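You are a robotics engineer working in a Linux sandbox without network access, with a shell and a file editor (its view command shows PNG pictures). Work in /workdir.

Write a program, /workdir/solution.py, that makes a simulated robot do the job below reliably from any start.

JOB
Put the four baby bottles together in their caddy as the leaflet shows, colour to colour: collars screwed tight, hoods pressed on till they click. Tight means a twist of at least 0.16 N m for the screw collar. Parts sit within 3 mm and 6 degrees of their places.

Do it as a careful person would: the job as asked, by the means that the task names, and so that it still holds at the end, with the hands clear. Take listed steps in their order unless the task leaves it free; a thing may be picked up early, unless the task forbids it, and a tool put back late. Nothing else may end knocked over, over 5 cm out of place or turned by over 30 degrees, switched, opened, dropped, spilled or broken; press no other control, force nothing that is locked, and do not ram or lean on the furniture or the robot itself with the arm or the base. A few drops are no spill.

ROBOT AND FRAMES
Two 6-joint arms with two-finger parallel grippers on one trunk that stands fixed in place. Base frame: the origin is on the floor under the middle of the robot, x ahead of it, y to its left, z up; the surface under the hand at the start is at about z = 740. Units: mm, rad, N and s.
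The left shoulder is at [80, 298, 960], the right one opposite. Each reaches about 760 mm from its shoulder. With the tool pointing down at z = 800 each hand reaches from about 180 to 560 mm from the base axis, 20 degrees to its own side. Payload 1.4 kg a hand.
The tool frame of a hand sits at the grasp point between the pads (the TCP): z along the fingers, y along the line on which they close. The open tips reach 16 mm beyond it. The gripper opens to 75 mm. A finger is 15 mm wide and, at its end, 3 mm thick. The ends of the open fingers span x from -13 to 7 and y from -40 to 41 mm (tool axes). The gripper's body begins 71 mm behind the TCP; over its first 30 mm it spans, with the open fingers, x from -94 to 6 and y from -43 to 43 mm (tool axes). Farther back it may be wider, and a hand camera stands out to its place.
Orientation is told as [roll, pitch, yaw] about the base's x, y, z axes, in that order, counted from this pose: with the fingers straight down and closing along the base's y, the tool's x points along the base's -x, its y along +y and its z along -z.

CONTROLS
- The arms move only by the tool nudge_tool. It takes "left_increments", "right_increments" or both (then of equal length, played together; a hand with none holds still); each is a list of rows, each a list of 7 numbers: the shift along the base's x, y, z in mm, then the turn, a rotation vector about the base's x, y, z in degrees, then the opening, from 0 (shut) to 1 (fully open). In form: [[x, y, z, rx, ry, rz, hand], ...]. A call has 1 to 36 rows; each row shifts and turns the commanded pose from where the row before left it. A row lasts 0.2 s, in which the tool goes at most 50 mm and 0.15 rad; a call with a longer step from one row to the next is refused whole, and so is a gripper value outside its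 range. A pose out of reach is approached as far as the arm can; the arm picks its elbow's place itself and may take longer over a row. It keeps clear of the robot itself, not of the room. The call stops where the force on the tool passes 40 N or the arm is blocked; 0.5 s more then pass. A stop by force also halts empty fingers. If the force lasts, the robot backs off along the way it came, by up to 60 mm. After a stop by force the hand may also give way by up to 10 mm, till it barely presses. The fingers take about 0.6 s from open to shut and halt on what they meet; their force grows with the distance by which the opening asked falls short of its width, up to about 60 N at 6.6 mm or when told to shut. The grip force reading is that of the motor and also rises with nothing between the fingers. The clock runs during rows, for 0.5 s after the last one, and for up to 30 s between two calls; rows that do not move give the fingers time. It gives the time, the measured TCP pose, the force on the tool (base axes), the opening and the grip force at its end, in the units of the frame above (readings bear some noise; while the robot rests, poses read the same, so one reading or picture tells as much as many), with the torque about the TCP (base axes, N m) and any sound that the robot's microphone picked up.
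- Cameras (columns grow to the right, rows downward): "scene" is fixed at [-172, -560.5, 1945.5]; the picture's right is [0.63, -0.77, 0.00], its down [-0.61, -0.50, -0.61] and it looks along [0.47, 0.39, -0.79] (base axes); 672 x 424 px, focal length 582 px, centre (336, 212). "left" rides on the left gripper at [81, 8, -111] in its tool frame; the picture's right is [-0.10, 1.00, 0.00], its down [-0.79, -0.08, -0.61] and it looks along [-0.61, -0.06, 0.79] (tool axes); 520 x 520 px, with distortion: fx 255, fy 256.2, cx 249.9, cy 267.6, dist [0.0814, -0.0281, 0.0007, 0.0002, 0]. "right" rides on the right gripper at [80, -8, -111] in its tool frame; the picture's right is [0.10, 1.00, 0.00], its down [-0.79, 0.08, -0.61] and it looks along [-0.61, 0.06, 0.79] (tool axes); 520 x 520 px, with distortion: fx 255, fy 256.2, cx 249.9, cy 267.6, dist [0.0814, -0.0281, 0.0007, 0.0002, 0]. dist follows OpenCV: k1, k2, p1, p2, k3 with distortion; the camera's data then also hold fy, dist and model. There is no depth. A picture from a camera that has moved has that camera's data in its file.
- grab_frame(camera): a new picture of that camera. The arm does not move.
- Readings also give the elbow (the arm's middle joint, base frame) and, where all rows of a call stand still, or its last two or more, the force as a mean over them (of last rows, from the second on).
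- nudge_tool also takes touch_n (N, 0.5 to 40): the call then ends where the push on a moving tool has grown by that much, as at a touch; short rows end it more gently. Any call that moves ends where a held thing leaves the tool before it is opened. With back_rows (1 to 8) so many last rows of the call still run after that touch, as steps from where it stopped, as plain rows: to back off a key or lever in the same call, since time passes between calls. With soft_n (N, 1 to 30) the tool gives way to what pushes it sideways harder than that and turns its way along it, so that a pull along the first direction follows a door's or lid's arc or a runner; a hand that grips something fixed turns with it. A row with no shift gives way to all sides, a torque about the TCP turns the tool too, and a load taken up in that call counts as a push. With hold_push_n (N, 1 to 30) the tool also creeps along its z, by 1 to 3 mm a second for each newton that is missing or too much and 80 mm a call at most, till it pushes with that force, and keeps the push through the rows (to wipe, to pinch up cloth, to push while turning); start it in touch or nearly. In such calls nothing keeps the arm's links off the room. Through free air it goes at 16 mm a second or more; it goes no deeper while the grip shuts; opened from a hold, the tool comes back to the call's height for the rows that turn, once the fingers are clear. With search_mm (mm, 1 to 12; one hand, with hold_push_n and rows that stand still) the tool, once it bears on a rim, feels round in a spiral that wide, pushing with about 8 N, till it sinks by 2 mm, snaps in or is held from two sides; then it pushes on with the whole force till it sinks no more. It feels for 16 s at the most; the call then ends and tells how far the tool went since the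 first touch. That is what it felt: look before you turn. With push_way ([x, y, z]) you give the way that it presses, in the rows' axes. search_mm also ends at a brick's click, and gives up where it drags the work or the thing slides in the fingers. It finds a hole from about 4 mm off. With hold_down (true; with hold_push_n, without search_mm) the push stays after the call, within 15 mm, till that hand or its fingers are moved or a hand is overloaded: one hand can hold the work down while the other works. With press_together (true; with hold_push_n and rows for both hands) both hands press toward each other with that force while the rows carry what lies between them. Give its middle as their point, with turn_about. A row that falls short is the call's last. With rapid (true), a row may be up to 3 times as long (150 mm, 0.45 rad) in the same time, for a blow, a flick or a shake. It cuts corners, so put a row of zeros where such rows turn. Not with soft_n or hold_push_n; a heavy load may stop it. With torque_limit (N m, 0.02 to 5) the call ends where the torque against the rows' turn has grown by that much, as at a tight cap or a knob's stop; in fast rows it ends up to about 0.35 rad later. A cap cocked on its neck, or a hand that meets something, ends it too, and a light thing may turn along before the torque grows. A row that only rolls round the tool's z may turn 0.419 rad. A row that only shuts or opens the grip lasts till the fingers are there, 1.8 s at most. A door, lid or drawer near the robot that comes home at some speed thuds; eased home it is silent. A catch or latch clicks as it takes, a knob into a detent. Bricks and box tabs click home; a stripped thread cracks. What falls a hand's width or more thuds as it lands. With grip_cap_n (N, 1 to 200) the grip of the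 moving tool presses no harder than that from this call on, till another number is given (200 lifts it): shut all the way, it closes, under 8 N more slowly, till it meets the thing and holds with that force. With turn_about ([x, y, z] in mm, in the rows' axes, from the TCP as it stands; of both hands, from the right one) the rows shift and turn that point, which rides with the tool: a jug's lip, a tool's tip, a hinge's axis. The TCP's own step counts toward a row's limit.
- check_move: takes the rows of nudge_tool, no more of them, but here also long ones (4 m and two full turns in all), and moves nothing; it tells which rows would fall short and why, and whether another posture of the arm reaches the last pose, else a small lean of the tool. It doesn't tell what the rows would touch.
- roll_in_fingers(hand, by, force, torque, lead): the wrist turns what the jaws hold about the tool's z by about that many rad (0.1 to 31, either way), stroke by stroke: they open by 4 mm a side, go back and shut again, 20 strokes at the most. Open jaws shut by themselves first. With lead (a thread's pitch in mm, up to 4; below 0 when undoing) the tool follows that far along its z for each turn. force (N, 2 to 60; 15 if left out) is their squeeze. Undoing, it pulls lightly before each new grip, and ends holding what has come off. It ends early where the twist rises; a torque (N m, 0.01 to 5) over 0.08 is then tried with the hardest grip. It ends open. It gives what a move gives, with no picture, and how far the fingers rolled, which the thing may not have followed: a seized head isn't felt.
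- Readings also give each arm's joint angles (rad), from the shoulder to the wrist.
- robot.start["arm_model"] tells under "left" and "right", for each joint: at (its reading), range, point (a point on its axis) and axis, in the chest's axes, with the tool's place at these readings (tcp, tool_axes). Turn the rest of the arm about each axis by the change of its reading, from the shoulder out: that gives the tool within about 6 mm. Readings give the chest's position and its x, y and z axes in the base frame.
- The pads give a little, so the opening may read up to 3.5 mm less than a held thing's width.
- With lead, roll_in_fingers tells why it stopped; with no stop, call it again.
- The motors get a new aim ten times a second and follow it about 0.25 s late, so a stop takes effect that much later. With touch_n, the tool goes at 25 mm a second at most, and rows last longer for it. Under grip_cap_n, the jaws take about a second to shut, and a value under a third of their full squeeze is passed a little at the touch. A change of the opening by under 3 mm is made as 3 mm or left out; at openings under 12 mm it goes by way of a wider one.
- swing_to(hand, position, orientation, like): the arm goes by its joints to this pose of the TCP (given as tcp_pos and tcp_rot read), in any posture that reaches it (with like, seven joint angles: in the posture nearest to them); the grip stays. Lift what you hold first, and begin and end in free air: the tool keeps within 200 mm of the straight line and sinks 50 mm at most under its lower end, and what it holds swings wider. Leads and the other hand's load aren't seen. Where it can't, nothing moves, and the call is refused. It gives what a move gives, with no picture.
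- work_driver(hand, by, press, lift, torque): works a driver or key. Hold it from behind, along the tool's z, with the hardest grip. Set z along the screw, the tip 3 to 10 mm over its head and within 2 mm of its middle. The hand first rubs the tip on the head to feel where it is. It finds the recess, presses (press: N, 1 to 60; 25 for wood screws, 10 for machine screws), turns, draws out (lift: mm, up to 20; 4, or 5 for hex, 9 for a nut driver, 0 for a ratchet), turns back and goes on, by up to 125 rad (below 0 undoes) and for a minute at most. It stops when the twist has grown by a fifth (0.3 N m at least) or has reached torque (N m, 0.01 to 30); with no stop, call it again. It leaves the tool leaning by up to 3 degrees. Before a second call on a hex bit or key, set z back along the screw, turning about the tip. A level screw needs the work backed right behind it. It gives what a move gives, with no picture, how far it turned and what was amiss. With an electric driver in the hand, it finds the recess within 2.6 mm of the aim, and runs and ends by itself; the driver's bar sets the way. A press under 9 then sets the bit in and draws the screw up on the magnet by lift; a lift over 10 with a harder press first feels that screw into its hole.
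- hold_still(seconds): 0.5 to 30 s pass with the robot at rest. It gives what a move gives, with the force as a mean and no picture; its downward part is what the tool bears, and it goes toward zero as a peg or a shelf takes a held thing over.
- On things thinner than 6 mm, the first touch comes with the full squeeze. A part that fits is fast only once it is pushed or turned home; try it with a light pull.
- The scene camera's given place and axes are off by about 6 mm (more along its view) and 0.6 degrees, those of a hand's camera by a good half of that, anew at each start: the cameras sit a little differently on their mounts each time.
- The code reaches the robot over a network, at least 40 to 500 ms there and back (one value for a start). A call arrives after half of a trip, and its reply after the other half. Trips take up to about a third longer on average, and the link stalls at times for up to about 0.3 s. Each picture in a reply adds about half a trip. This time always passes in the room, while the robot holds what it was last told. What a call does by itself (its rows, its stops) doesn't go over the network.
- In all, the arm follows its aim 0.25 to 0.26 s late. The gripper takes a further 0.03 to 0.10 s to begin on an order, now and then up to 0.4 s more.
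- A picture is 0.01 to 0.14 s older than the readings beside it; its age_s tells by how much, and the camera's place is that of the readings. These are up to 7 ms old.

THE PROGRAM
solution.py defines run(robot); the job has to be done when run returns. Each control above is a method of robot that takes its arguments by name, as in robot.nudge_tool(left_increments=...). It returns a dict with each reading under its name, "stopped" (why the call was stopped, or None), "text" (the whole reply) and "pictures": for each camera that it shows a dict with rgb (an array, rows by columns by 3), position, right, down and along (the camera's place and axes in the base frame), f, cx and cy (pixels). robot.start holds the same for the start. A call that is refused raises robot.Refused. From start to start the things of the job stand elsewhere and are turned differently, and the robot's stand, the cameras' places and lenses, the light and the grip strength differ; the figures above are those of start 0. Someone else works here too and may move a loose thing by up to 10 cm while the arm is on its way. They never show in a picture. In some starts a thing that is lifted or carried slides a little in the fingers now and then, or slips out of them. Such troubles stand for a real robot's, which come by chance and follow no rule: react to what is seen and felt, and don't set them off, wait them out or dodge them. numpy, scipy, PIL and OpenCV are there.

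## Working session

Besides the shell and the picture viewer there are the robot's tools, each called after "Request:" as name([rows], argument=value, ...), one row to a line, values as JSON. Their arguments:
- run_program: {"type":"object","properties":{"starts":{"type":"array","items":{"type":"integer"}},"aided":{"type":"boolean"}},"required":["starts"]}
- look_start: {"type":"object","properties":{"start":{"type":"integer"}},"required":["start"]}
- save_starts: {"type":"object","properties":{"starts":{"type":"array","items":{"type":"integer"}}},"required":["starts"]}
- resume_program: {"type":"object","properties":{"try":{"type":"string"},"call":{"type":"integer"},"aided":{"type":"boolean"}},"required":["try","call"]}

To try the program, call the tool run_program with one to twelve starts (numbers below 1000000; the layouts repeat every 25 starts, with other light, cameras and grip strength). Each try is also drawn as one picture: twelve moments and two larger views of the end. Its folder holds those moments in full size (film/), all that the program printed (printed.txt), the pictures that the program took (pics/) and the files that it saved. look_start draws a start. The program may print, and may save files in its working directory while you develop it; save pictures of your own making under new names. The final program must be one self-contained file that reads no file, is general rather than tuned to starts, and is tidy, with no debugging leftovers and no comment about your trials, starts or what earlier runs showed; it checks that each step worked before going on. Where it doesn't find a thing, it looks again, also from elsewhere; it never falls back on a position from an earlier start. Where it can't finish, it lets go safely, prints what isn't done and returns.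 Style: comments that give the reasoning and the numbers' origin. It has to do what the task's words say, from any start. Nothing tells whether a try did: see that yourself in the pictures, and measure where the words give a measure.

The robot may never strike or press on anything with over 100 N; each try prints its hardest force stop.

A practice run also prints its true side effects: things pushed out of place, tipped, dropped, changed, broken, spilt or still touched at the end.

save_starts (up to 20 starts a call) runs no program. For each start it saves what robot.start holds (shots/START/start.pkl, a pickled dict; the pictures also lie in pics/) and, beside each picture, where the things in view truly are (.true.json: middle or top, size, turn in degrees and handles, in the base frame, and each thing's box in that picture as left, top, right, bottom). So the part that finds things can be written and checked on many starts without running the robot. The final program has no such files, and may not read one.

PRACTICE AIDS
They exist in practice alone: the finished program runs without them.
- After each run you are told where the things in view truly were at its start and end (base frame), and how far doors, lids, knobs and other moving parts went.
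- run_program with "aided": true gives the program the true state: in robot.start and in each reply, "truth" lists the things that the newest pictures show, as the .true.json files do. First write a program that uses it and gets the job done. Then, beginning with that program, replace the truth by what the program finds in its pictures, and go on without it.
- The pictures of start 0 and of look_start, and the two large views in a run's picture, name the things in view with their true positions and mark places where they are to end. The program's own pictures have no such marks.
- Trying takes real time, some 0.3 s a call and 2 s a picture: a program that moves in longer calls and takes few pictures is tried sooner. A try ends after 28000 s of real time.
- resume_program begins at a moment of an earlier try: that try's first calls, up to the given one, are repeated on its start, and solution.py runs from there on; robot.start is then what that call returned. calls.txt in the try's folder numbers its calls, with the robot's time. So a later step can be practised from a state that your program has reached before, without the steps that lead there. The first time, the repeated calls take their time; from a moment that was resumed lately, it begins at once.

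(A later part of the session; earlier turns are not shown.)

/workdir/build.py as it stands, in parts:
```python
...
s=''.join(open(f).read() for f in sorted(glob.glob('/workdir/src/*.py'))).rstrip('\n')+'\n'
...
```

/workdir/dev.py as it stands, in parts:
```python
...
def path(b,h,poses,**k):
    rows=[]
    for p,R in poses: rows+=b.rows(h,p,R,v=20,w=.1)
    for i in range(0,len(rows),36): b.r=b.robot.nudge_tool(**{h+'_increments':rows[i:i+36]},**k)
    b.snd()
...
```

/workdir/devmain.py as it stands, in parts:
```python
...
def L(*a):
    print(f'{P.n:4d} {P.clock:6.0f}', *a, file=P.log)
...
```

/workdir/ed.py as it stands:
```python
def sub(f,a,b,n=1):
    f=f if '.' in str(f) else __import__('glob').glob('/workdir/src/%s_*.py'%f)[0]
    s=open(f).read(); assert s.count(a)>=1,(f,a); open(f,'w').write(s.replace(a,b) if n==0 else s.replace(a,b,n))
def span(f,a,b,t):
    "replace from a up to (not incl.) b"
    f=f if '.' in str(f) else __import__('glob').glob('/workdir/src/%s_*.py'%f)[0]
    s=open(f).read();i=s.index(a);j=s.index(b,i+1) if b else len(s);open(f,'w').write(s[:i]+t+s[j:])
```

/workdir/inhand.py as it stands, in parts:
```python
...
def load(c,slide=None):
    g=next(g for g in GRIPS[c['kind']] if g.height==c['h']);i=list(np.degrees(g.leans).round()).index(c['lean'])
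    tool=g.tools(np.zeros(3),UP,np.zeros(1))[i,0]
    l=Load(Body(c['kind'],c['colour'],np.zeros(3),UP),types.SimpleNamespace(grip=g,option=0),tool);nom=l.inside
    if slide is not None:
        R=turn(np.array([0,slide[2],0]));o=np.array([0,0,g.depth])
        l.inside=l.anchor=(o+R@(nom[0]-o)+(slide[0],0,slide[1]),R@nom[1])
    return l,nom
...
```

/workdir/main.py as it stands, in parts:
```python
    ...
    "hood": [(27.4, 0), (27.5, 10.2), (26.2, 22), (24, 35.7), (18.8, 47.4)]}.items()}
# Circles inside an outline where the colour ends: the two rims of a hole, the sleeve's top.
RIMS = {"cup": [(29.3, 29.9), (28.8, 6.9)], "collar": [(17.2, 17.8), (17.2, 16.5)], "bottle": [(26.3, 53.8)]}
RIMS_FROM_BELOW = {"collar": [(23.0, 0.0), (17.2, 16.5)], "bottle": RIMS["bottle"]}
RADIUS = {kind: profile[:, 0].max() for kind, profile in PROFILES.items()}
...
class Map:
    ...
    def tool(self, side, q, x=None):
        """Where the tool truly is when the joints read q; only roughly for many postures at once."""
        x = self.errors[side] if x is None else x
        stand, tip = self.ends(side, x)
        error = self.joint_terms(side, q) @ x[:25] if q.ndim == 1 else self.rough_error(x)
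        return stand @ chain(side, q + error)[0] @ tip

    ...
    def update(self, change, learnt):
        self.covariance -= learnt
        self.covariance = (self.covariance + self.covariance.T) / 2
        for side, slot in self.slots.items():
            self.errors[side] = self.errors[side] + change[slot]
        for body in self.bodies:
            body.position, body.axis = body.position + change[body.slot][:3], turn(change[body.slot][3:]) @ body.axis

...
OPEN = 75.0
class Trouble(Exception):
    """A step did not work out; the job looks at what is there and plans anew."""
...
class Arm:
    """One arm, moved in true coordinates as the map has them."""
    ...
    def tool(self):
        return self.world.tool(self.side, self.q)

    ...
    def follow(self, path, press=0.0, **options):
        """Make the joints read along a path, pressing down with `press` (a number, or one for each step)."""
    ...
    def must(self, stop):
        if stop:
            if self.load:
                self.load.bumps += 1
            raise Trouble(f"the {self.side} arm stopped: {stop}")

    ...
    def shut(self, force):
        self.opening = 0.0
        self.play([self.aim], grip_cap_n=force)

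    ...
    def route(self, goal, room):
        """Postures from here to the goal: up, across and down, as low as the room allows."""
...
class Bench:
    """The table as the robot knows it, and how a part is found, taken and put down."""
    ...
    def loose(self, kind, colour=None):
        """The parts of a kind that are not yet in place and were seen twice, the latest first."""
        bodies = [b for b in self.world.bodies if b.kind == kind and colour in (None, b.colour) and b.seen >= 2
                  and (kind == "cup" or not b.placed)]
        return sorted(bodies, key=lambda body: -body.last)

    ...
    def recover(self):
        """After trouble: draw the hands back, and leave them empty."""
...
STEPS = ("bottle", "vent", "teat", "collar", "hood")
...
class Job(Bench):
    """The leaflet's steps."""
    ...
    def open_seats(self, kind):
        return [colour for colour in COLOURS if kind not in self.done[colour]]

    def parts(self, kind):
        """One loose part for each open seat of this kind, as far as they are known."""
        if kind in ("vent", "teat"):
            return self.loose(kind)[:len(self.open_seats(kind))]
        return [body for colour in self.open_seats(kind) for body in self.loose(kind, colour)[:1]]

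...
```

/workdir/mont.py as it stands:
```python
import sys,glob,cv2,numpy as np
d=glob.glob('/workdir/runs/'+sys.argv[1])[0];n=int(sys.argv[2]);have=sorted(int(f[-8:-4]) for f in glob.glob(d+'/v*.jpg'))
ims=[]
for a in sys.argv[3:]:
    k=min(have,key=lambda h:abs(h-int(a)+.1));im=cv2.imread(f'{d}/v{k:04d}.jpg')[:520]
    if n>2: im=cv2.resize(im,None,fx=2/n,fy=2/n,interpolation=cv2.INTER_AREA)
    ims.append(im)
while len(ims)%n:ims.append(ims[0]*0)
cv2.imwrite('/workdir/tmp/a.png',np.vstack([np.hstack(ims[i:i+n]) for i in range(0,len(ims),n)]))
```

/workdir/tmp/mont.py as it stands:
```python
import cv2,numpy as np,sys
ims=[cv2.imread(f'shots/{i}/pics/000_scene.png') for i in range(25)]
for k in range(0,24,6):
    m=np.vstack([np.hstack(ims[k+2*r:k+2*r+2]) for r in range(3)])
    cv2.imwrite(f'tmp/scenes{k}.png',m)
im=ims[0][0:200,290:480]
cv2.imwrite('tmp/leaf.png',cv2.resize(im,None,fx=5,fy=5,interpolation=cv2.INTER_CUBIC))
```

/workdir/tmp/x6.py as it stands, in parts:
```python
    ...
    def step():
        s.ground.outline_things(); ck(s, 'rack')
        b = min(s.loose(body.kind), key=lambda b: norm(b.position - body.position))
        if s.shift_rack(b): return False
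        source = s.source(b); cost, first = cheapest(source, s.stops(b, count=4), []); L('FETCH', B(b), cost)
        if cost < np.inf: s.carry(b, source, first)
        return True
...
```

```bash
cd /workdir && cat > tmp/e66.py <<'EOF'
from ed import *
sub(1, '''RIMS_FROM_BELOW = {"collar": [(23.0, 0.0), (17.2, 16.5)], "bottle": RIMS["bottle"]}''',
 '''RIMS_FROM_BELOW = {"collar": [(23.0, 0.0), (17.2, 16.5)], "teat": [(14.0, .5), (14.0, 5.0)], "bottle": RIMS["bottle"]}''')
sub(1, "# Circles inside an outline where the colour ends: the two rims of a hole, the sleeve's top.", "# Circles inside an outline where the colour ends: the two rims of a hole or a dark hollow, the sleeve's top.")
EOF
./py tmp/e66.py; ls -t tmp/x*.py | head; for f in $(ls -t tmp/x*.py | head -4); do echo "## $f"; head -c 1500 $f; done; cat build.py
```

```text
tmp/x8.py
tmp/x7.py
tmp/x6.py
tmp/x5.py
tmp/x4.py
tmp/x3.py
tmp/x2.py
tmp/x1.py
## tmp/x8.py
## tmp/x7.py
def experiment(s):
    s.survey(); s.attempt(s.find_all, tries=2)
    def far(b): return min(norm((b.position - x)[:2]) for x in SHOULDER.values())
    for b0 in sorted(s.loose('collar'), key=lambda b: -far(b))[:2]:
        if far(b0) < 560: break
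        def dragging():
            b = s.loose('collar', b0.colour)[0]; ck(s, 'drag', round(far(b))); p = b.position
            r = s.drag(b); print('drag', r, round(far(b0)), P.n, (s.loose('collar', b0.colour)[0].position - p).round(), s.sees(b)); return True
        def fetch():
            b = s.loose('collar', b0.colour)[0]
            source = s.source(b); cost, first = cheapest(source, s.stops(b, count=4), []); L('FETCH', B(b), cost)
            if cost < np.inf: s.carry(b, source, first)
            return True
        try: s.attempt(dragging, tries=3); s.attempt(fetch, tries=2)
        except Trouble: print('FAILED', P.n)
    raise KeyboardInterrupt
Job.work = experiment
## tmp/x6.py
def tipping(s):
    for kind, tilts in (('bottle', (90, 70, 50)), ('teat', (85, 70)), ('collar', (125, 110)), ('hood', (99, 70))):
        def tip():
            for body in sorted(s.loose(kind), key=lambda b: s.source(b).cost.min()):
                for tilt in tilts:
                    source = s.source(body); cost, first = cheapest(source, s.stops(body, tilts=[tilt], count=4), [])
                    if cost < 8:
                        L('TIPPING', kind, tilt); s.carry(body, source, first); return True
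            L('cannot tip', kind); return True
        def right():
            s.ground.outline_things(); ck(s, 'right', kind)
            if not s.complete(kind):
                if not s.search(lambda: s.complete(kind), kind): raise Trouble('missing')
                return False
            for b in s.parts(kind):
                if b.tipped: s.stand_up(b); return False
            return True
        try: s.attempt(tip, tries=3); s.attempt(right, tries=4); print(kind, 'ok', P.n)
        except Trouble as t: print(kind, 'FAILED', P.n)
def racking(s, body):
    def step():
        s.ground.outline_things(); ck(s, 'rack')
        b = min(s.loose(body.kind), key=lambda b: norm(b.position - body.position))
        if s.shift_rack(b): return False
        source = s.source(b); cost, first = cheapest(source, s.stops(b, count=4), []); L('FETCH', B(b), cost)
        if cost < np.inf: s.carry(b, source, first)
        return True
    try: s.attempt(step, tries=4); print('rack o## tmp/x5.py
def shape(s):
    R, Lf = s.arms['right'], s.arms['left']; room = s.room(); rng = np.random.default_rng(0)
    Lf.park(room)
    Q = rng.uniform(LOW + .15, HIGH - .15, (400000, 6)); Q[:, 2] = Q[:, 2].clip(.7, 9)
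    T = s.world.tool('left', Q); ok = (T[:, 2, 3] > 900) & (T[:, 1, 3] > 130) & (T[:, 0, 3] > 260) & (T[:, 2, 2] < -.3); Q, T = Q[ok], T[ok]
    ok = room.clearance('left', Q, OPEN) >= 25; Q, T = Q[ok], T[ok]; C = T @ s.world.mounts['left']
    for k, (yaw, w) in enumerate(((0, 75), (0, 36), (50, 75), (100, 75), (100, 36))):
        goal = pose(about(2, np.radians(yaw)) @ DOWN, np.array([400., -80, 930])); R.opening = w
        R.travel(R.joints([goal])[0], room)
        p = apply(R.tool, np.array([[-40., 0, -60]]))[0]; own = apply(inverse(C), p[None])[:, 0]
        cost = abs(norm(own) - 230) / 100 + 3 * norm(unit(own) - unit(np.array([0, -.35, 1]))) + 3 * norm(unit(p - C[:, :3, 3]) - (0, -1, 0))
        if not k: Lf.travel(Q[cost.argmin()], room); print(cost.min())
        v = s.picture(Lf); cam = s.camera(Lf); f = 3
        im = cv2.resize(np.clip(255 * (v.image / 255) ** .55, 0, 255).astype(np.uint8)[:, :, ::-1], None, fx=f, fy=f, interpolation=cv2.INTER_CUBIC)
        for x in v.project(apply(inverse(cam) @ R.tool, hand_points('right', R.width)[0])): cv2.circle(im, tuple(((x + .5) * f).astype(int)), 2, (0, 0, 255), -1)
        for x in v.project(apply(inverse(cam), wrist_points('right', R.q + s.world.rough_error(s.world.errors['right'])))): cv2.circle(im, tuple((import glob,sys
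s=''.join(open(f).read() for f in sorted(glob.glob('/workdir/src/*.py'))).rstrip('\n')+'\n'
open('/workdir/main.py','w').write(s)
o=dict(a.split('=') for a in sys.argv[1:] if '=' in a)
d=s+open('/workdir/wrap.py').read()+f"RESUME={o.get('resume')!r}\nUNTIL={o.get('until')!r}\n"+(open(o['extra']).read() if 'extra' in o else '')
open('/workdir/devmain.py','w').write(d)
open('/workdir/solution.py','w').write(s if 'final' in sys.argv else d)
```

```bash
cd /workdir && cat > tmp/x9.py <<'EOF'
# stress test of the recovery: the fingers let go on the way to a seat
RNG = np.random.default_rng(); DROP = [0]; OFF = set(); CHANCE = .45
_lower, _travel, _loose = Bench.lower, Arm.travel, Bench.loose
def lower(s, arm, station, tool):
    DROP[0] = P.start['clock'] < 1 and station.base is not None and RNG.random() < CHANCE
    return _lower(s, arm, station, tool)
def travel(s, goal, room):
    if DROP[0] and s.load:
        DROP[0] = 0; path = s.route(goal, room); k = max(1, int(len(path) * RNG.uniform(.3, .97)))
        s.must(s.follow(path[:k])); L('DROP', s.load.body.colour, s.load.body.kind, s.tool[:3, 3])
        s.opening = min(s.width + 16, OPEN); s.follow(np.vstack([path[k:k + 3], [path[min(k + 2, len(path) - 1)]] * 3])); s.shut(10)
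        raise Trouble('dropped')
    return _travel(s, goal, room)
def attempt(self, step, *arguments, tries=20):
    self.shunned.clear(); row = []
    while tries > 0:
        try:
            self.planned = None; self.recover(); done = sum(map(len, self.done.values()))
            if step(*arguments): return
            tries -= .1
            if sum(map(len, self.done.values())) > done: row = []
        except (Trouble, self.robot.Refused) as trouble:
            if 'dropped' in str(trouble): continue
            tries -= .5; row.append(str(trouble))
            self.shunned[:] = [] if self.planned is None else self.shunned + [self.planned]
            if arguments and (sum('missing' in t or 'no way' in t for t in row) >= 3 or len(row) >= 9):
                kind = arguments[0]; bad = [b for b in self.parts(kind) if b.tipped or b.askew]; OFF.update(bad[:1])
                seats = self.open_seats(kind); lost = [c for c in seats if kind in ('vent', 'teat') or not self.loose(kind, c)] or seats
                print('FAILED', P.n, row[-1]); L('FAILED', row[-1]); row = []
                if kind == 'bottle': raise KeyboardInterrupt
                self.done[lost[-1]] += [k for k in STEPS if k not in self.done[lost[-1]]]
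    raise Trouble('too many')
Bench.lower, Arm.travel, Job.attempt = lower, travel, attempt
Bench.loose = lambda s, *a: [b for b in _loose(s, *a) if b not in OFF]
EOF
python3 build.py extra=tmp/x9.py resume=065_start43:396
```

```text
(no output)
```

Request:
run_program(starts=[36,37,38,39,42,44], aided=true)

```text
start 36: the program ran to its end; ended at 3730 s after 1502 calls; force stops 0; side effects: none; picture: runs/066_start36/film.png
truly, at the start (base frame, mm): bottle caddy middle [574.0, 130.0, 756.0], turned -93.0 degrees; baby bottle middle [412.0, 385.0, 790.0], turned 55.0 degrees; vent tube middle [579.0, -97.0, 753.0], turned 25.0 degrees; teat middle [464.0, 29.0, 760.0], turned -103.0 degrees; baby bottle middle [455.0, 234.0, 790.0], turned -141.0 degrees; vent tube middle [487.0, -250.0, 753.0], turned 104.0 degrees; teat middle [380.0, 57.0, 760.0], turned -121.0 degrees; baby bottle middle [526.0, 407.0, 790.0], turned 5.0 degrees; vent tube middle [499.0, -369.0, 753.0], turned -84.0 degrees; teat middle [675.0, 73.0, 760.0], turned 171.0 degrees; baby bottle middle [653.0, 550.0, 790.0], turned 51.0 degrees; vent tube middle [693.0, -301.0, 753.0], turned -26.0 degrees; teat middle [696.0, -134.0, 760.0], turned -140.0 degrees; screw collar middle [380.0, -58.0, 749.0], turned -66.0 degrees; bottle hood middle [451.0, 141.0, 764.0], turned 90.0 degrees; screw collar middle [624.0, -201.0, 749.0], turned 3.0 degrees
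truly, at the end (base frame, mm): bottle caddy middle [536.0, 134.0, 756.0], turned -110.0 degrees; baby bottle middle [579.0, 249.0, 798.0], turned 81.0 degrees; vent tube middle [552.0, 171.0, 816.0], turned 98.0 degrees; baby bottle middle [551.0, 171.0, 798.0], turned -97.0 degrees; vent tube middle [579.0, 249.0, 816.0], turned 44.0 degrees; baby bottle middle [522.0, 95.0, 798.0], turned 51.0 degrees; vent tube middle [494.0, 18.0, 816.0], turned -159.0 degrees; baby bottle middle [493.0, 18.0, 798.0], turned 13.0 degrees; vent tube middle [522.0, 95.0, 816.0], turned 159.0 degrees; screw collar middle [579.0, 249.0, 846.0], turned -171.0 degrees; bottle hood middle [579.0, 249.0, 874.0], turned 88.0 degrees; screw collar middle [551.0, 171.0, 846.0], turned -60.0 degrees; bottle hood middle [551.0, 171.0, 873.0], turned 163.0 degrees; screw collar middle [522.0, 95.0, 846.0], turned 84.0 degrees; bottle hood middle [522.0, 95.0, 873.0], turned 35.0 degrees; screw collar middle [333.0, -299.0, 749.0], turned -133.0 degrees
FAILED 686 there is no way to stand the tan teat up
END calls 1502 clock 3730 real 2301 wait 1880

start 37: the program ran to its end; ended at 695 s after 261 calls; force stops 0; side effects: none; picture: runs/066_start37/film.png
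truly, at the start (base frame, mm): bottle caddy middle [482.0, -90.0, 756.0], turned -90.0 degrees; baby bottle middle [360.0, -39.0, 790.0], turned -79.0 degrees; vent tube middle [544.0, -555.0, 753.0], turned -76.0 degrees; teat middle [272.0, -315.0, 760.0], turned -85.0 degrees; baby bottle middle [355.0, 74.0, 790.0], turned -128.0 degrees; vent tube middle [456.0, -559.0, 753.0], turned -66.0 degrees; teat middle [541.0, -379.0, 760.0], turned 64.0 degrees; baby bottle middle [674.0, 293.0, 790.0], turned 121.0 degrees; vent tube middle [341.0, -315.0, 753.0], turned 74.0 degrees; teat middle [398.0, -237.0, 760.0], turned 39.0 degrees; baby bottle middle [402.0, 231.0, 790.0], turned 36.0 degrees; vent tube middle [267.0, -540.0, 753.0], turned -174.0 degrees; teat middle [593.0, -269.0, 760.0], turned 96.0 degrees; screw collar middle [253.0, -389.0, 749.0], turned -17.0 degrees; bottle hood middle [292.0, 360.0, 764.0], turned -180.0 degrees; screw collar middle [261.0, -33.0, 749.0], turned 122.0 degrees
truly, at the end (base frame, mm): bottle caddy middle [482.0, -90.0, 756.0], turned -90.0 degrees; baby bottle middle [506.0, 32.0, 800.0], turned -101.0 degrees; vent tube middle [544.0, -555.0, 753.0], turned -76.0 degrees; teat middle [272.0, -315.0, 760.0], turned -85.0 degrees; baby bottle middle [482.0, -50.0, 798.0], turned -151.0 degrees; vent tube middle [456.0, -559.0, 753.0], turned -66.0 degrees; teat middle [541.0, -379.0, 760.0], turned 64.0 degrees; baby bottle middle [674.0, 293.0, 790.0], turned 121.0 degrees; vent tube middle [341.0, -315.0, 753.0], turned 74.0 degrees; teat middle [398.0, -237.0, 760.0], turned 39.0 degrees; baby bottle middle [402.0, 231.0, 790.0], turned 36.0 degrees; vent tube middle [267.0, -540.0, 753.0], turned -174.0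 degrees; teat middle [593.0, -269.0, 760.0], turned 96.0 degrees; screw collar middle [253.0, -389.0, 749.0], turned -17.0 degrees; bottle hood middle [292.0, 360.0, 764.0], turned -180.0 degrees; screw collar middle [261.0, -33.0, 749.0], turned 122.0 degrees
FAILED 261 the caddy is not where it was
END calls 261 clock 694 real 479 wait 256

start 38: the program ran to its end; ended at 711 s after 276 calls; force stops 0; side effects: none; picture: runs/066_start38/film.png
truly, at the start (base frame, mm): bottle caddy middle [547.0, 109.0, 756.0], turned 80.0 degrees; baby bottle middle [733.0, 399.0, 790.0], turned -177.0 degrees; vent tube middle [269.0, 44.0, 753.0], turned -15.0 degrees; teat middle [381.0, 239.0, 760.0], turned -2.0 degrees; baby bottle middle [326.0, 145.0, 790.0], turned -89.0 degrees; vent tube middle [592.0, -221.0, 755.0], turned 171.0 degrees; teat middle [473.0, -109.0, 760.0], turned 47.0 degrees; baby bottle middle [505.0, 577.0, 790.0], turned -142.0 degrees; vent tube middle [440.0, -362.0, 753.0], turned 118.0 degrees; teat middle [301.0, -366.0, 760.0], turned -178.0 degrees; baby bottle middle [427.0, 377.0, 790.0], turned -75.0 degrees; vent tube middle [611.0, -379.0, 753.0], turned -131.0 degrees; teat middle [664.0, -194.0, 760.0], turned 178.0 degrees; screw collar middle [315.0, -236.0, 749.0], turned 78.0 degrees; bottle hood middle [550.0, 433.0, 764.0], turned 28.0 degrees; screw collar middle [400.0, -184.0, 749.0], turned 95.0 degrees
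truly, at the end (base frame, mm): bottle caddy middle [507.0, 105.0, 756.0], turned 73.0 degrees; baby bottle middle [733.0, 399.0, 790.0], turned -177.0 degrees; vent tube middle [269.0, 44.0, 753.0], turned -15.0 degrees; teat middle [381.0, 239.0, 760.0], turned -2.0 degrees; baby bottle middle [514.0, 63.0, 804.0], turned -37.0 degrees; teat middle [473.0, -109.0, 760.0], turned 47.0 degrees; baby bottle middle [505.0, 577.0, 790.0], turned -142.0 degrees; vent tube middle [440.0, -362.0, 753.0], turned 118.0 degrees; teat middle [301.0, -366.0, 760.0], turned -178.0 degrees; baby bottle middle [542.0, 223.0, 798.0], turned -98.0 degrees; screw collar middle [315.0, -236.0, 749.0], turned 78.0 degrees; bottle hood middle [550.0, 433.0, 764.0], turned 28.0 degrees; screw collar middle [400.0, -184.0, 749.0], turned 95.0 degrees; bottle hood middle [323.0, 406.0, 764.0], turned -96.0 degrees; bottle hood middle [379.0, 128.0, 764.0], turned 12.0 degrees; screw collar middle [367.0, -38.0, 749.0], turned -171.0 degrees
FAILED 276 a bottle is missing
END calls 276 clock 711 real 402 wait 278

start 39: the program ran to its end; ended at 374 s after 159 calls; force stops 0; side effects: none; picture: runs/066_start39/film.png
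truly, at the start (base frame, mm): bottle caddy middle [583.0, -7.0, 756.0], turned -96.0 degrees; baby bottle middle [715.0, 450.0, 790.0], turned 17.0 degrees; vent tube middle [729.0, -264.0, 753.0], turned -22.0 degrees; teat middle [609.0, -223.0, 760.0], turned -53.0 degrees; baby bottle middle [497.0, 271.0, 790.0], turned -48.0 degrees; vent tube middle [599.0, -318.0, 753.0], turned 110.0 degrees; teat middle [360.0, -283.0, 760.0], turned 180.0 degrees; baby bottle middle [665.0, 262.0, 790.0], turned -123.0 degrees; vent tube middle [434.0, -481.0, 753.0], turned -118.0 degrees; teat middle [540.0, -229.0, 760.0], turned -102.0 degrees; baby bottle middle [355.0, 70.0, 790.0], turned 20.0 degrees; vent tube middle [548.0, -452.0, 753.0], turned -42.0 degrees; teat middle [621.0, -460.0, 760.0], turned -87.0 degrees; screw collar middle [464.0, -20.0, 749.0], turned -41.0 degrees; bottle hood middle [446.0, 405.0, 764.0], turned -99.0 degrees; screw collar middle [442.0, -294.0, 749.0], turned 88.0 degrees
truly, at the end (base frame, mm): bottle caddy middle [541.0, 3.0, 756.0], turned -92.0 degrees; baby bottle middle [715.0, 450.0, 790.0], turned 17.0 degrees; vent tube middle [729.0, -264.0, 753.0], turned -22.0 degrees; teat middle [609.0, -223.0, 760.0], turned -53.0 degrees; baby bottle middle [736.0, 107.0, 767.0], turned -179.0 degrees; vent tube middle [599.0, -318.0, 753.0], turned 110.0 degrees; teat middle [360.0, -283.0, 760.0], turned 180.0 degrees; baby bottle middle [665.0, 262.0, 790.0], turned -123.0 degrees; vent tube middle [434.0, -481.0, 753.0], turned -118.0 degrees; teat middle [540.0, -229.0, 760.0], turned -102.0 degrees; baby bottle middle [539.0, -120.0, 798.0], turned -10.0 degrees; vent tube middle [548.0, -452.0, 753.0], turned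 -42.0 degrees; teat middle [621.0, -460.0, 760.0], turned -87.0 degrees; screw collar middle [464.0, -20.0, 749.0], turned -41.0 degrees; bottle hood middle [446.0, 405.0, 764.0], turned -99.0 degrees; screw collar middle [442.0, -294.0, 749.0], turned 88.0 degrees
FAILED 159 there is no way to stand the pink bottle up
END calls 159 clock 374 real 356 wait 147

start 42: the program ran to its end; ended at 4074 s after 1977 calls; force stops 0; side effects: none; picture: runs/066_start42/film.png
truly, at the start (base frame, mm): bottle caddy middle [501.0, 48.0, 756.0], turned -96.0 degrees; baby bottle middle [643.0, 516.0, 790.0], turned 146.0 degrees; vent tube middle [518.0, -271.0, 753.0], turned -123.0 degrees; teat middle [655.0, -177.0, 760.0], turned 166.0 degrees; baby bottle middle [378.0, 219.0, 790.0], turned 178.0 degrees; vent tube middle [415.0, -219.0, 753.0], turned -31.0 degrees; teat middle [392.0, 132.0, 760.0], turned -7.0 degrees; baby bottle middle [445.0, 418.0, 790.0], turned 140.0 degrees; vent tube middle [613.0, -316.0, 753.0], turned 50.0 degrees; teat middle [424.0, -410.0, 760.0], turned 90.0 degrees; baby bottle middle [444.0, 548.0, 790.0], turned -82.0 degrees; vent tube middle [315.0, -164.0, 753.0], turned -62.0 degrees; teat middle [601.0, -16.0, 760.0], turned 89.0 degrees; screw collar middle [301.0, -307.0, 749.0], turned 101.0 degrees; bottle hood middle [262.0, 240.0, 764.0], turned -137.0 degrees; screw collar middle [740.0, -179.0, 749.0], turned -20.0 degrees
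truly, at the end (base frame, mm): bottle caddy middle [472.0, 34.0, 756.0], turned -97.0 degrees; vent tube middle [458.0, -89.0, 816.0], turned -109.0 degrees; baby bottle middle [478.0, 75.0, 798.0], turned -44.0 degrees; vent tube middle [468.0, -8.0, 816.0], turned 168.0 degrees; baby bottle middle [467.0, -8.0, 798.0], turned 175.0 degrees; vent tube middle [487.0, 156.0, 816.0], turned -151.0 degrees; baby bottle middle [458.0, -89.0, 798.0], turned -135.0 degrees; screw collar middle [301.0, -307.0, 749.0], turned 101.0 degrees; bottle hood middle [262.0, 240.0, 764.0], turned -137.0 degrees; screw collar middle [478.0, 75.0, 846.0], turned -6.0 degrees; bottle hood middle [478.0, 75.0, 873.0], turned 142.0 degrees; screw collar middle [467.0, -8.0, 846.0], turned -121.0 degrees; bottle hood middle [467.0, -8.0, 873.0], turned -134.0 degrees; screw collar middle [458.0, -89.0, 846.0], turned -79.0 degrees; bottle hood middle [458.0, -89.0, 873.0], turned 4.0 degrees; drying stand middle [490.0, -363.0, 780.0], turned -104.0 degrees
FAILED 1288 a teat is missing
END calls 1977 clock 4074 real 2631 wait 2029

start 44: the program ran to its end; ended at 4314 s after 1903 calls; force stops 0; side effects: none; picture: runs/066_start44/film.png
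truly, at the start (base frame, mm): bottle caddy middle [476.0, -91.0, 756.0], turned -89.0 degrees; baby bottle middle [519.0, 135.0, 790.0], turned 79.0 degrees; vent tube middle [269.0, -513.0, 753.0], turned -152.0 degrees; teat middle [561.0, -35.0, 760.0], turned -109.0 degrees; baby bottle middle [521.0, 231.0, 790.0], turned 26.0 degrees; vent tube middle [371.0, -387.0, 753.0], turned -135.0 degrees; teat middle [638.0, -320.0, 760.0], turned -25.0 degrees; baby bottle middle [305.0, 93.0, 790.0], turned 110.0 degrees; vent tube middle [593.0, -495.0, 753.0], turned 62.0 degrees; teat middle [385.0, -107.0, 760.0], turned 58.0 degrees; baby bottle middle [631.0, 337.0, 790.0], turned 176.0 degrees; vent tube middle [569.0, -587.0, 753.0], turned -168.0 degrees; teat middle [640.0, -403.0, 760.0], turned 135.0 degrees; screw collar middle [249.0, -389.0, 749.0], turned 39.0 degrees; bottle hood middle [426.0, 159.0, 764.0], turned -6.0 degrees; screw collar middle [473.0, -565.0, 749.0], turned -112.0 degrees
truly, at the end (base frame, mm): bottle caddy middle [446.0, -78.0, 756.0], turned -99.0 degrees; baby bottle middle [465.0, 43.0, 798.0], turned -147.0 degrees; vent tube middle [428.0, -199.0, 816.0], turned -138.0 degrees; baby bottle middle [451.0, -38.0, 798.0], turned 34.0 degrees; vent tube middle [442.0, -117.0, 816.0], turned 67.0 degrees; baby bottle middle [441.0, -117.0, 798.0], turned 66.0 degrees; baby bottle middle [428.0, -199.0, 798.0], turned 89.0 degrees; vent tube middle [452.0, -38.0, 816.0], turned 89.0 degrees; screw collar middle [465.0, 43.0, 846.0], turned 132.0 degrees; bottle hood middle [465.0, 43.0, 873.0], turned 11.0 degrees; screw collar middle [451.0, -38.0, 846.0], turned 9.0 degrees; bottle hood middle [451.0, -39.0,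 874.0], turned 82.0 degrees; screw collar middle [441.0, -117.0, 846.0], turned 179.0 degrees; bottle hood middle [441.0, -117.0, 873.0], turned 179.0 degrees; screw collar middle [428.0, -199.0, 846.0], turned 16.0 degrees; bottle hood middle [428.0, -199.0, 873.0], turned 56.0 degrees
END calls 1903 clock 4314 real 2658 wait 2182
```

```bash
cd /workdir; for s in 36 37 38 39 42 44; do echo "== $s: $(grep ' DROP' runs/066_start$s/log.txt | awk '{printf "%s:%s ",$1,substr($5,1,1)}')"; W=110 ./lg 066_start$s 0 9999 'TROUBLE|FAILED' | grep -v dropped | awk '{k=$4$5$6$7$8$9; if(c[k]++<2) print}'; done; echo natural; for f in runs/0[56]*/log.txt; do case $f in *066*) continue;; esac; awk -v f=$f '/== fit/{k=$5} /TROUBLE.*left the tool/{print f,$1,k}' $f; done | sed 's/runs.//; s/.log.txt//' | tr '\n' ';'; echo; ls -d runs/05[3-9]* runs/06[0-5]* | wc -l
```

```text
== 36: 109:b 168:b 268:b 326:b 572:v 662:t 725:t 856:c 911:c 1062:c 1084:c 1411:h 
 155 383 TROUBLE the yellow bottle is not where it was
 198 495 TROUBLE the left arm stopped: something is in the way
 205 510 TROUBLE the left arm stopped: something is in the way
 678 1706 TROUBLE there is no way to stand the tan teat up
 682 1739 TROUBLE there is no way to stand the tan teat up
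== 37: 77:b 
 119 275 TROUBLE the teal bottle is not where it was
 139 331 TROUBLE the teal bottle is not where it was
 150 356 TROUBLE the caddy is not where it was
 156 369 TROUBLE the caddy is not where it was
 165 402 TROUBLE the left arm stopped: something is in the way
 208 538 TROUBLE a bottle is missing
 247 652 TROUBLE a bottle is missing
== 38: 108:b 163:b 
 120 268 TROUBLE the pink bottle is not where it was
 203 490 TROUBLE a bottle is missing
 241 605 TROUBLE a bottle is missing
== 39: 139:b 
 151 300 TROUBLE there is no way to stand the pink bottle up
 155 336 TROUBLE there is no way to stand the pink bottle up
== 42: 103:b 257:b 298:b 409:v 475:v 531:v 656:v 682:v 748:v 769:v 816:t 883:t 971:t 1089:t 1302:c 1622:c 1644:c 1833:h 1901:h 
 144 296 TROUBLE a bottle is missing
 372 730 TROUBLE the fingers closed to 0 mm on the blue vent
1023 2146 TROUBLE a teat is missing
1180 2447 TROUBLE the tan teat is not where it was
1215 2526 TROUBLE a teat is missing
== 44: 56:b 80:b 184:b 314:b 356:b 415:b 491:v 555:v 732:v 791:t 811:t 867:t 943:t 1432:c 1573:h 1602:h 1626:h 1706:h 1753:h 1835:h 
 92 220 TROUBLE the left arm stopped: out of reach
 227 536 TROUBLE a bottle is missing
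 261 631 TROUBLE a bottle is missing
 674 1622 TROUBLE the hand does not get to the blue vent
 976 2258 TROUBLE the tan teat is in the way and cannot be moved
natural
052_start11 118 bottle;056_start10 151 bottle;056_start10 371 vent;063_start26 767 teat;063_start31 196 bottle;063_start43 238 bottle;064_start31 86 bottle;065_start43 394 teat;
78
```

```bash
cd /workdir && W=180 ./lg 066_start37 76 170 | grep -v "settle\|line\|== caddy" | head -56; ./py mont.py 066_start37 4 82 86 113 117 119 123 137 139 148 150 160 175
```

```text
 76 150 look l n9 load ok in [20.9 -0.3 69.7] a-18.1 w53.0 at [362.2 -38.8 757.1] T [-3.4 1.9 -0.1] tilt 1 0.85/70 0.91/137 | Xteal bottle [364.4 -40.6 740.2] t0 s17 T [-5.6 3.8 16
 76 150 put q [55. 91. 115. 81. 148. -29.] [486.5 30.7 748.] [0. 0. 1.]
 77 153 DROP teal bottle [474.6 27.3 945.7]
 78 155 !! None ['heard: thud']
 79 160 shut 0.8 0.2
 79 160 TROUBLE dropped
 81 162 == fit bottle real 92 wait 69
 81 162 search
 83 165 look l n5
 85 169 look l n4
 88 181 look r n10
 90 185 look r n9
 93 194 look l n6
 96 202 look r n10
 98 207 look r n5
 100 212 look r n7
 103 225 look l n1
 106 234 look r n4
 109 243 look l n4
 111 248 look l n11
 113 255 look l n3
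 115 259 look l n4
 115 259 == fit bottle real 147 wait 107
 115 259 search
 115 259 STAND_UP teal bottle [513.7 44.1 797.5] t112 s2a
 115 259 take grip 12 lean -102.0 open 75 cost 1.1 0.0 RELAY [408.3 60. 767.3] [-1. 0. 0.]
 115 259 approach left teal bottle [513.7 44.1 797.5] t112 s2a q [51. 108. 90. 105. 166. 91.]
 117 271 look l n3 | -teal bottle [513.7 44.2 797.5] t112 s2a T [33.4 17.7 -15.] tilt 72
 119 275 look l n2 | -teal bottle [513.6 44. 797.5] t112 s2a T [33.5 17.8 -15.] tilt 72
 119 275 TROUBLE the teal bottle is not where it was
 120 277 == fit bottle real 167 wait 112
 120 277 search
 122 280 look l n6
 124 285 look l n13
 126 290 look l n7
 128 294 look l n6
 130 298 look l n5
 132 303 look l n6
 134 306 look l n8
 134 306 == fit bottle real 193 wait 124
 134 306 search
 134 306 STAND_UP teal bottle [511.5 44. 798.7] t109 s2a
 134 306 take grip 38 lean -54.0 open 75 cost 2.4 1.1 RELAY [370. -0. 740.] [0. 0. 1.]
 135 322 approach right teal bottle [511.5 44. 798.7] t109 s2a q [80. 72. 198. -48. 197. 11.]
 137 328 look r n2 | -teal bottle [511.5 43.9 798.7] t109 s2a T [35.6 17.9 -16.1] tilt 72
 139 331 look r n2 | -teal bottle [511.5 43.9 798.7] t109 s2a T [35.6 17.9 -16.1] tilt 72
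 139 331 TROUBLE the teal bottle is not where it was
 140 334 == fit bottle real 218 wait 132
 140 334 search
 142 338 look r n7
 144 342 look r n6
 146 346 look r n5
 148 351 look r n5
 150 356 TROUBLE the caddy is not where it was
 150 356 find_caddy
 152 361 look r n8 | +teal cup [486.7 30.8 739.9] t0 s34 T [-4.7 2.2 0.1] tilt 0 | +purple cup [486.1 -215. 740.2] t0 s26 T [-4.1 2. -0.2] tilt 0
```

View /workdir/tmp/a.png

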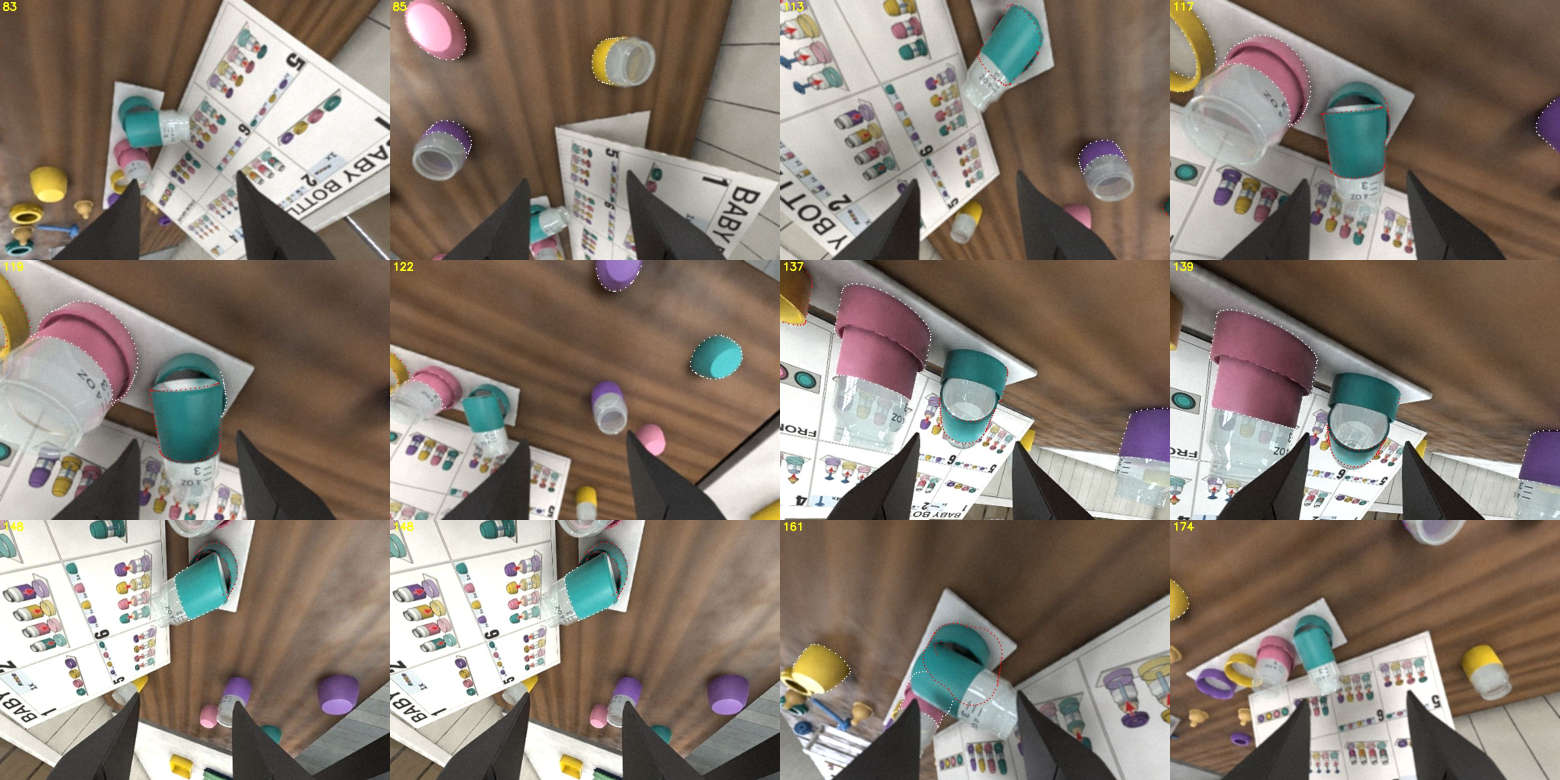

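```bash
cd /workdir && W=170 ./lg 066_start38 107 204 | grep -v "settle\|line\|== caddy\|look . n[0-9]* *$" | head -30;  W=170 ./lg 066_start39 138 204 | grep -v "settle\|line\|== caddy" | head -16; ./py mont.py 066_start38 4 112 118 120 168 170 174 184 190; cp tmp/a.png tmp/b.png;  ./py mont.py 066_start39 4 145 147 149 151; ./py -c "
import cv2,numpy as np
cv2.imwrite('tmp/a.png',np.vstack([cv2.imread('tmp/b.png'),cv2.imread('tmp/a.png')]))"
```

```text
 107 230 look l n6 load ok in [20. -0.3 70.7] a-17.9 w53.3 at [331.1 143. 759.5] T [-6.1 2. 0.5] tilt 0 0.82/68 0.97/145 | Xpink bottle [331.9 142.6 740.3] t0 s10 T [-6.9
 107 230 put q [49. 90. 115. 83. 157. -2.] [500.9 63.6 748.] [0. 0. 1.]
 108 234 DROP pink bottle [472.7 74.8 888.7]
 110 242 shut 0.0 41.6
 110 242 TROUBLE dropped
 112 244 == fit bottle real 129 wait 103
 112 244 search
 116 252 == fit bottle real 135 wait 106
 116 252 search
 116 252 STAND_UP pink bottle [433.6 -6.9 766.9] t90 s2a
 116 252 take grip 38 lean -42.0 open 75 cost 0.4 0.4 RELAY [400. 330. 740.] [0. 0. 1.]
 116 252 approach left pink bottle [433.6 -6.9 766.9] t90 s2a q [74. 57. 231. -53. 174. 52.]
 118 264 look l n9 | -pink bottle [433.6 -6.9 766.8] t90 s2a T [-100.7 29.7 0.2] tilt 90
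 120 268 look l n9 | -pink bottle [433.8 -7. 766.8] t90 s2a T [-100.8 29.8 0.2] tilt 90
 120 268 TROUBLE the pink bottle is not where it was
 121 271 == fit bottle real 151 wait 112
 121 271 search
 125 280 == fit bottle real 158 wait 115
 125 280 search
 125 280 STAND_UP pink bottle [433.7 -6.6 766.8] t89 s2a
 125 280 take grip 12 lean 54.0 open 75 cost 2.0 1.3 RELAY [355. 45. 740.] [0. 0. 1.]
 126 291 approach right pink bottle [433.7 -6.6 766.8] t89 s2a q [104. 95. 152. 71. 222. -192.]
 129 301 look r n8 | +pink bottle [433.8 -6.6 766.6] t89 s3a T [-100.9 29.4 0.4] tilt 90
 131 305 look r n8 | +pink bottle [433.9 -6.6 766.5] t89 s4a T [-100.9 29.4 0.5] tilt 90
 133 308 look r n7 | +pink bottle [434. -6.6 766.5] t89 s5a T [-101.1 29.4 0.5] tilt 90
 135 312 look r n7 | +pink bottle [434.1 -6.5 766.5] t89 s6a T [-101.1 29.3 0.5] tilt 90
 136 315 shut 52.2 21.4
 138 316 look r n6 load ok in [18.7 0.1 21.3] a-53.7 w52.2 at [434.2 -6.4 785.3] T [-101.2 30.2 0.7] tilt 90 0.97/145 0.65/70 | Xpink bottle [434.1 -6.5 766.5] t89 s6a T 
 138 316 put q [87. 61. 234. -77. 153. -5.] [355. 45. 740.] [0. 0. 1.]
 140 325 look r n5 load UNSEEN in [18.7 0.1 21.3] a-53.7 w52.1 at [351.2 39.7 761.] T [-2.7 4.3 -0.9] tilt 2 0.65/70 -
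 138 244 look l n4 load ok in [27.9 -0.2 68.7] a-24.1 w52.6 at [497.3 270.8 757.3] T [-3.3 0.2 0.7] tilt 0 0.86/71 0.98/149 | Xpink bottle [499.6 271.2 740.1] t0 s18 T [-
 138 244 put q [45. 105. 90. 84. 148. -3.] [544.5 43.5 748.1] [0. 0. 1.]
 139 247 DROP pink bottle [546.9 97.1 883.3]
 141 254 shut 0.0 0.0
 141 254 TROUBLE dropped
 143 256 == fit bottle real 144 wait 115
 143 256 search
 145 259 look l n12
 147 262 look l n9
 147 262 == fit bottle real 151 wait 118
 147 262 search
 147 262 STAND_UP pink bottle [738.4 155.4 766.8] t88 s2a
 147 262 inspect [738.4 155.4 766.8]
 149 297 look l n5
 151 300 look l n3
 151 300 TROUBLE there is no way to stand the pink bottle up
```

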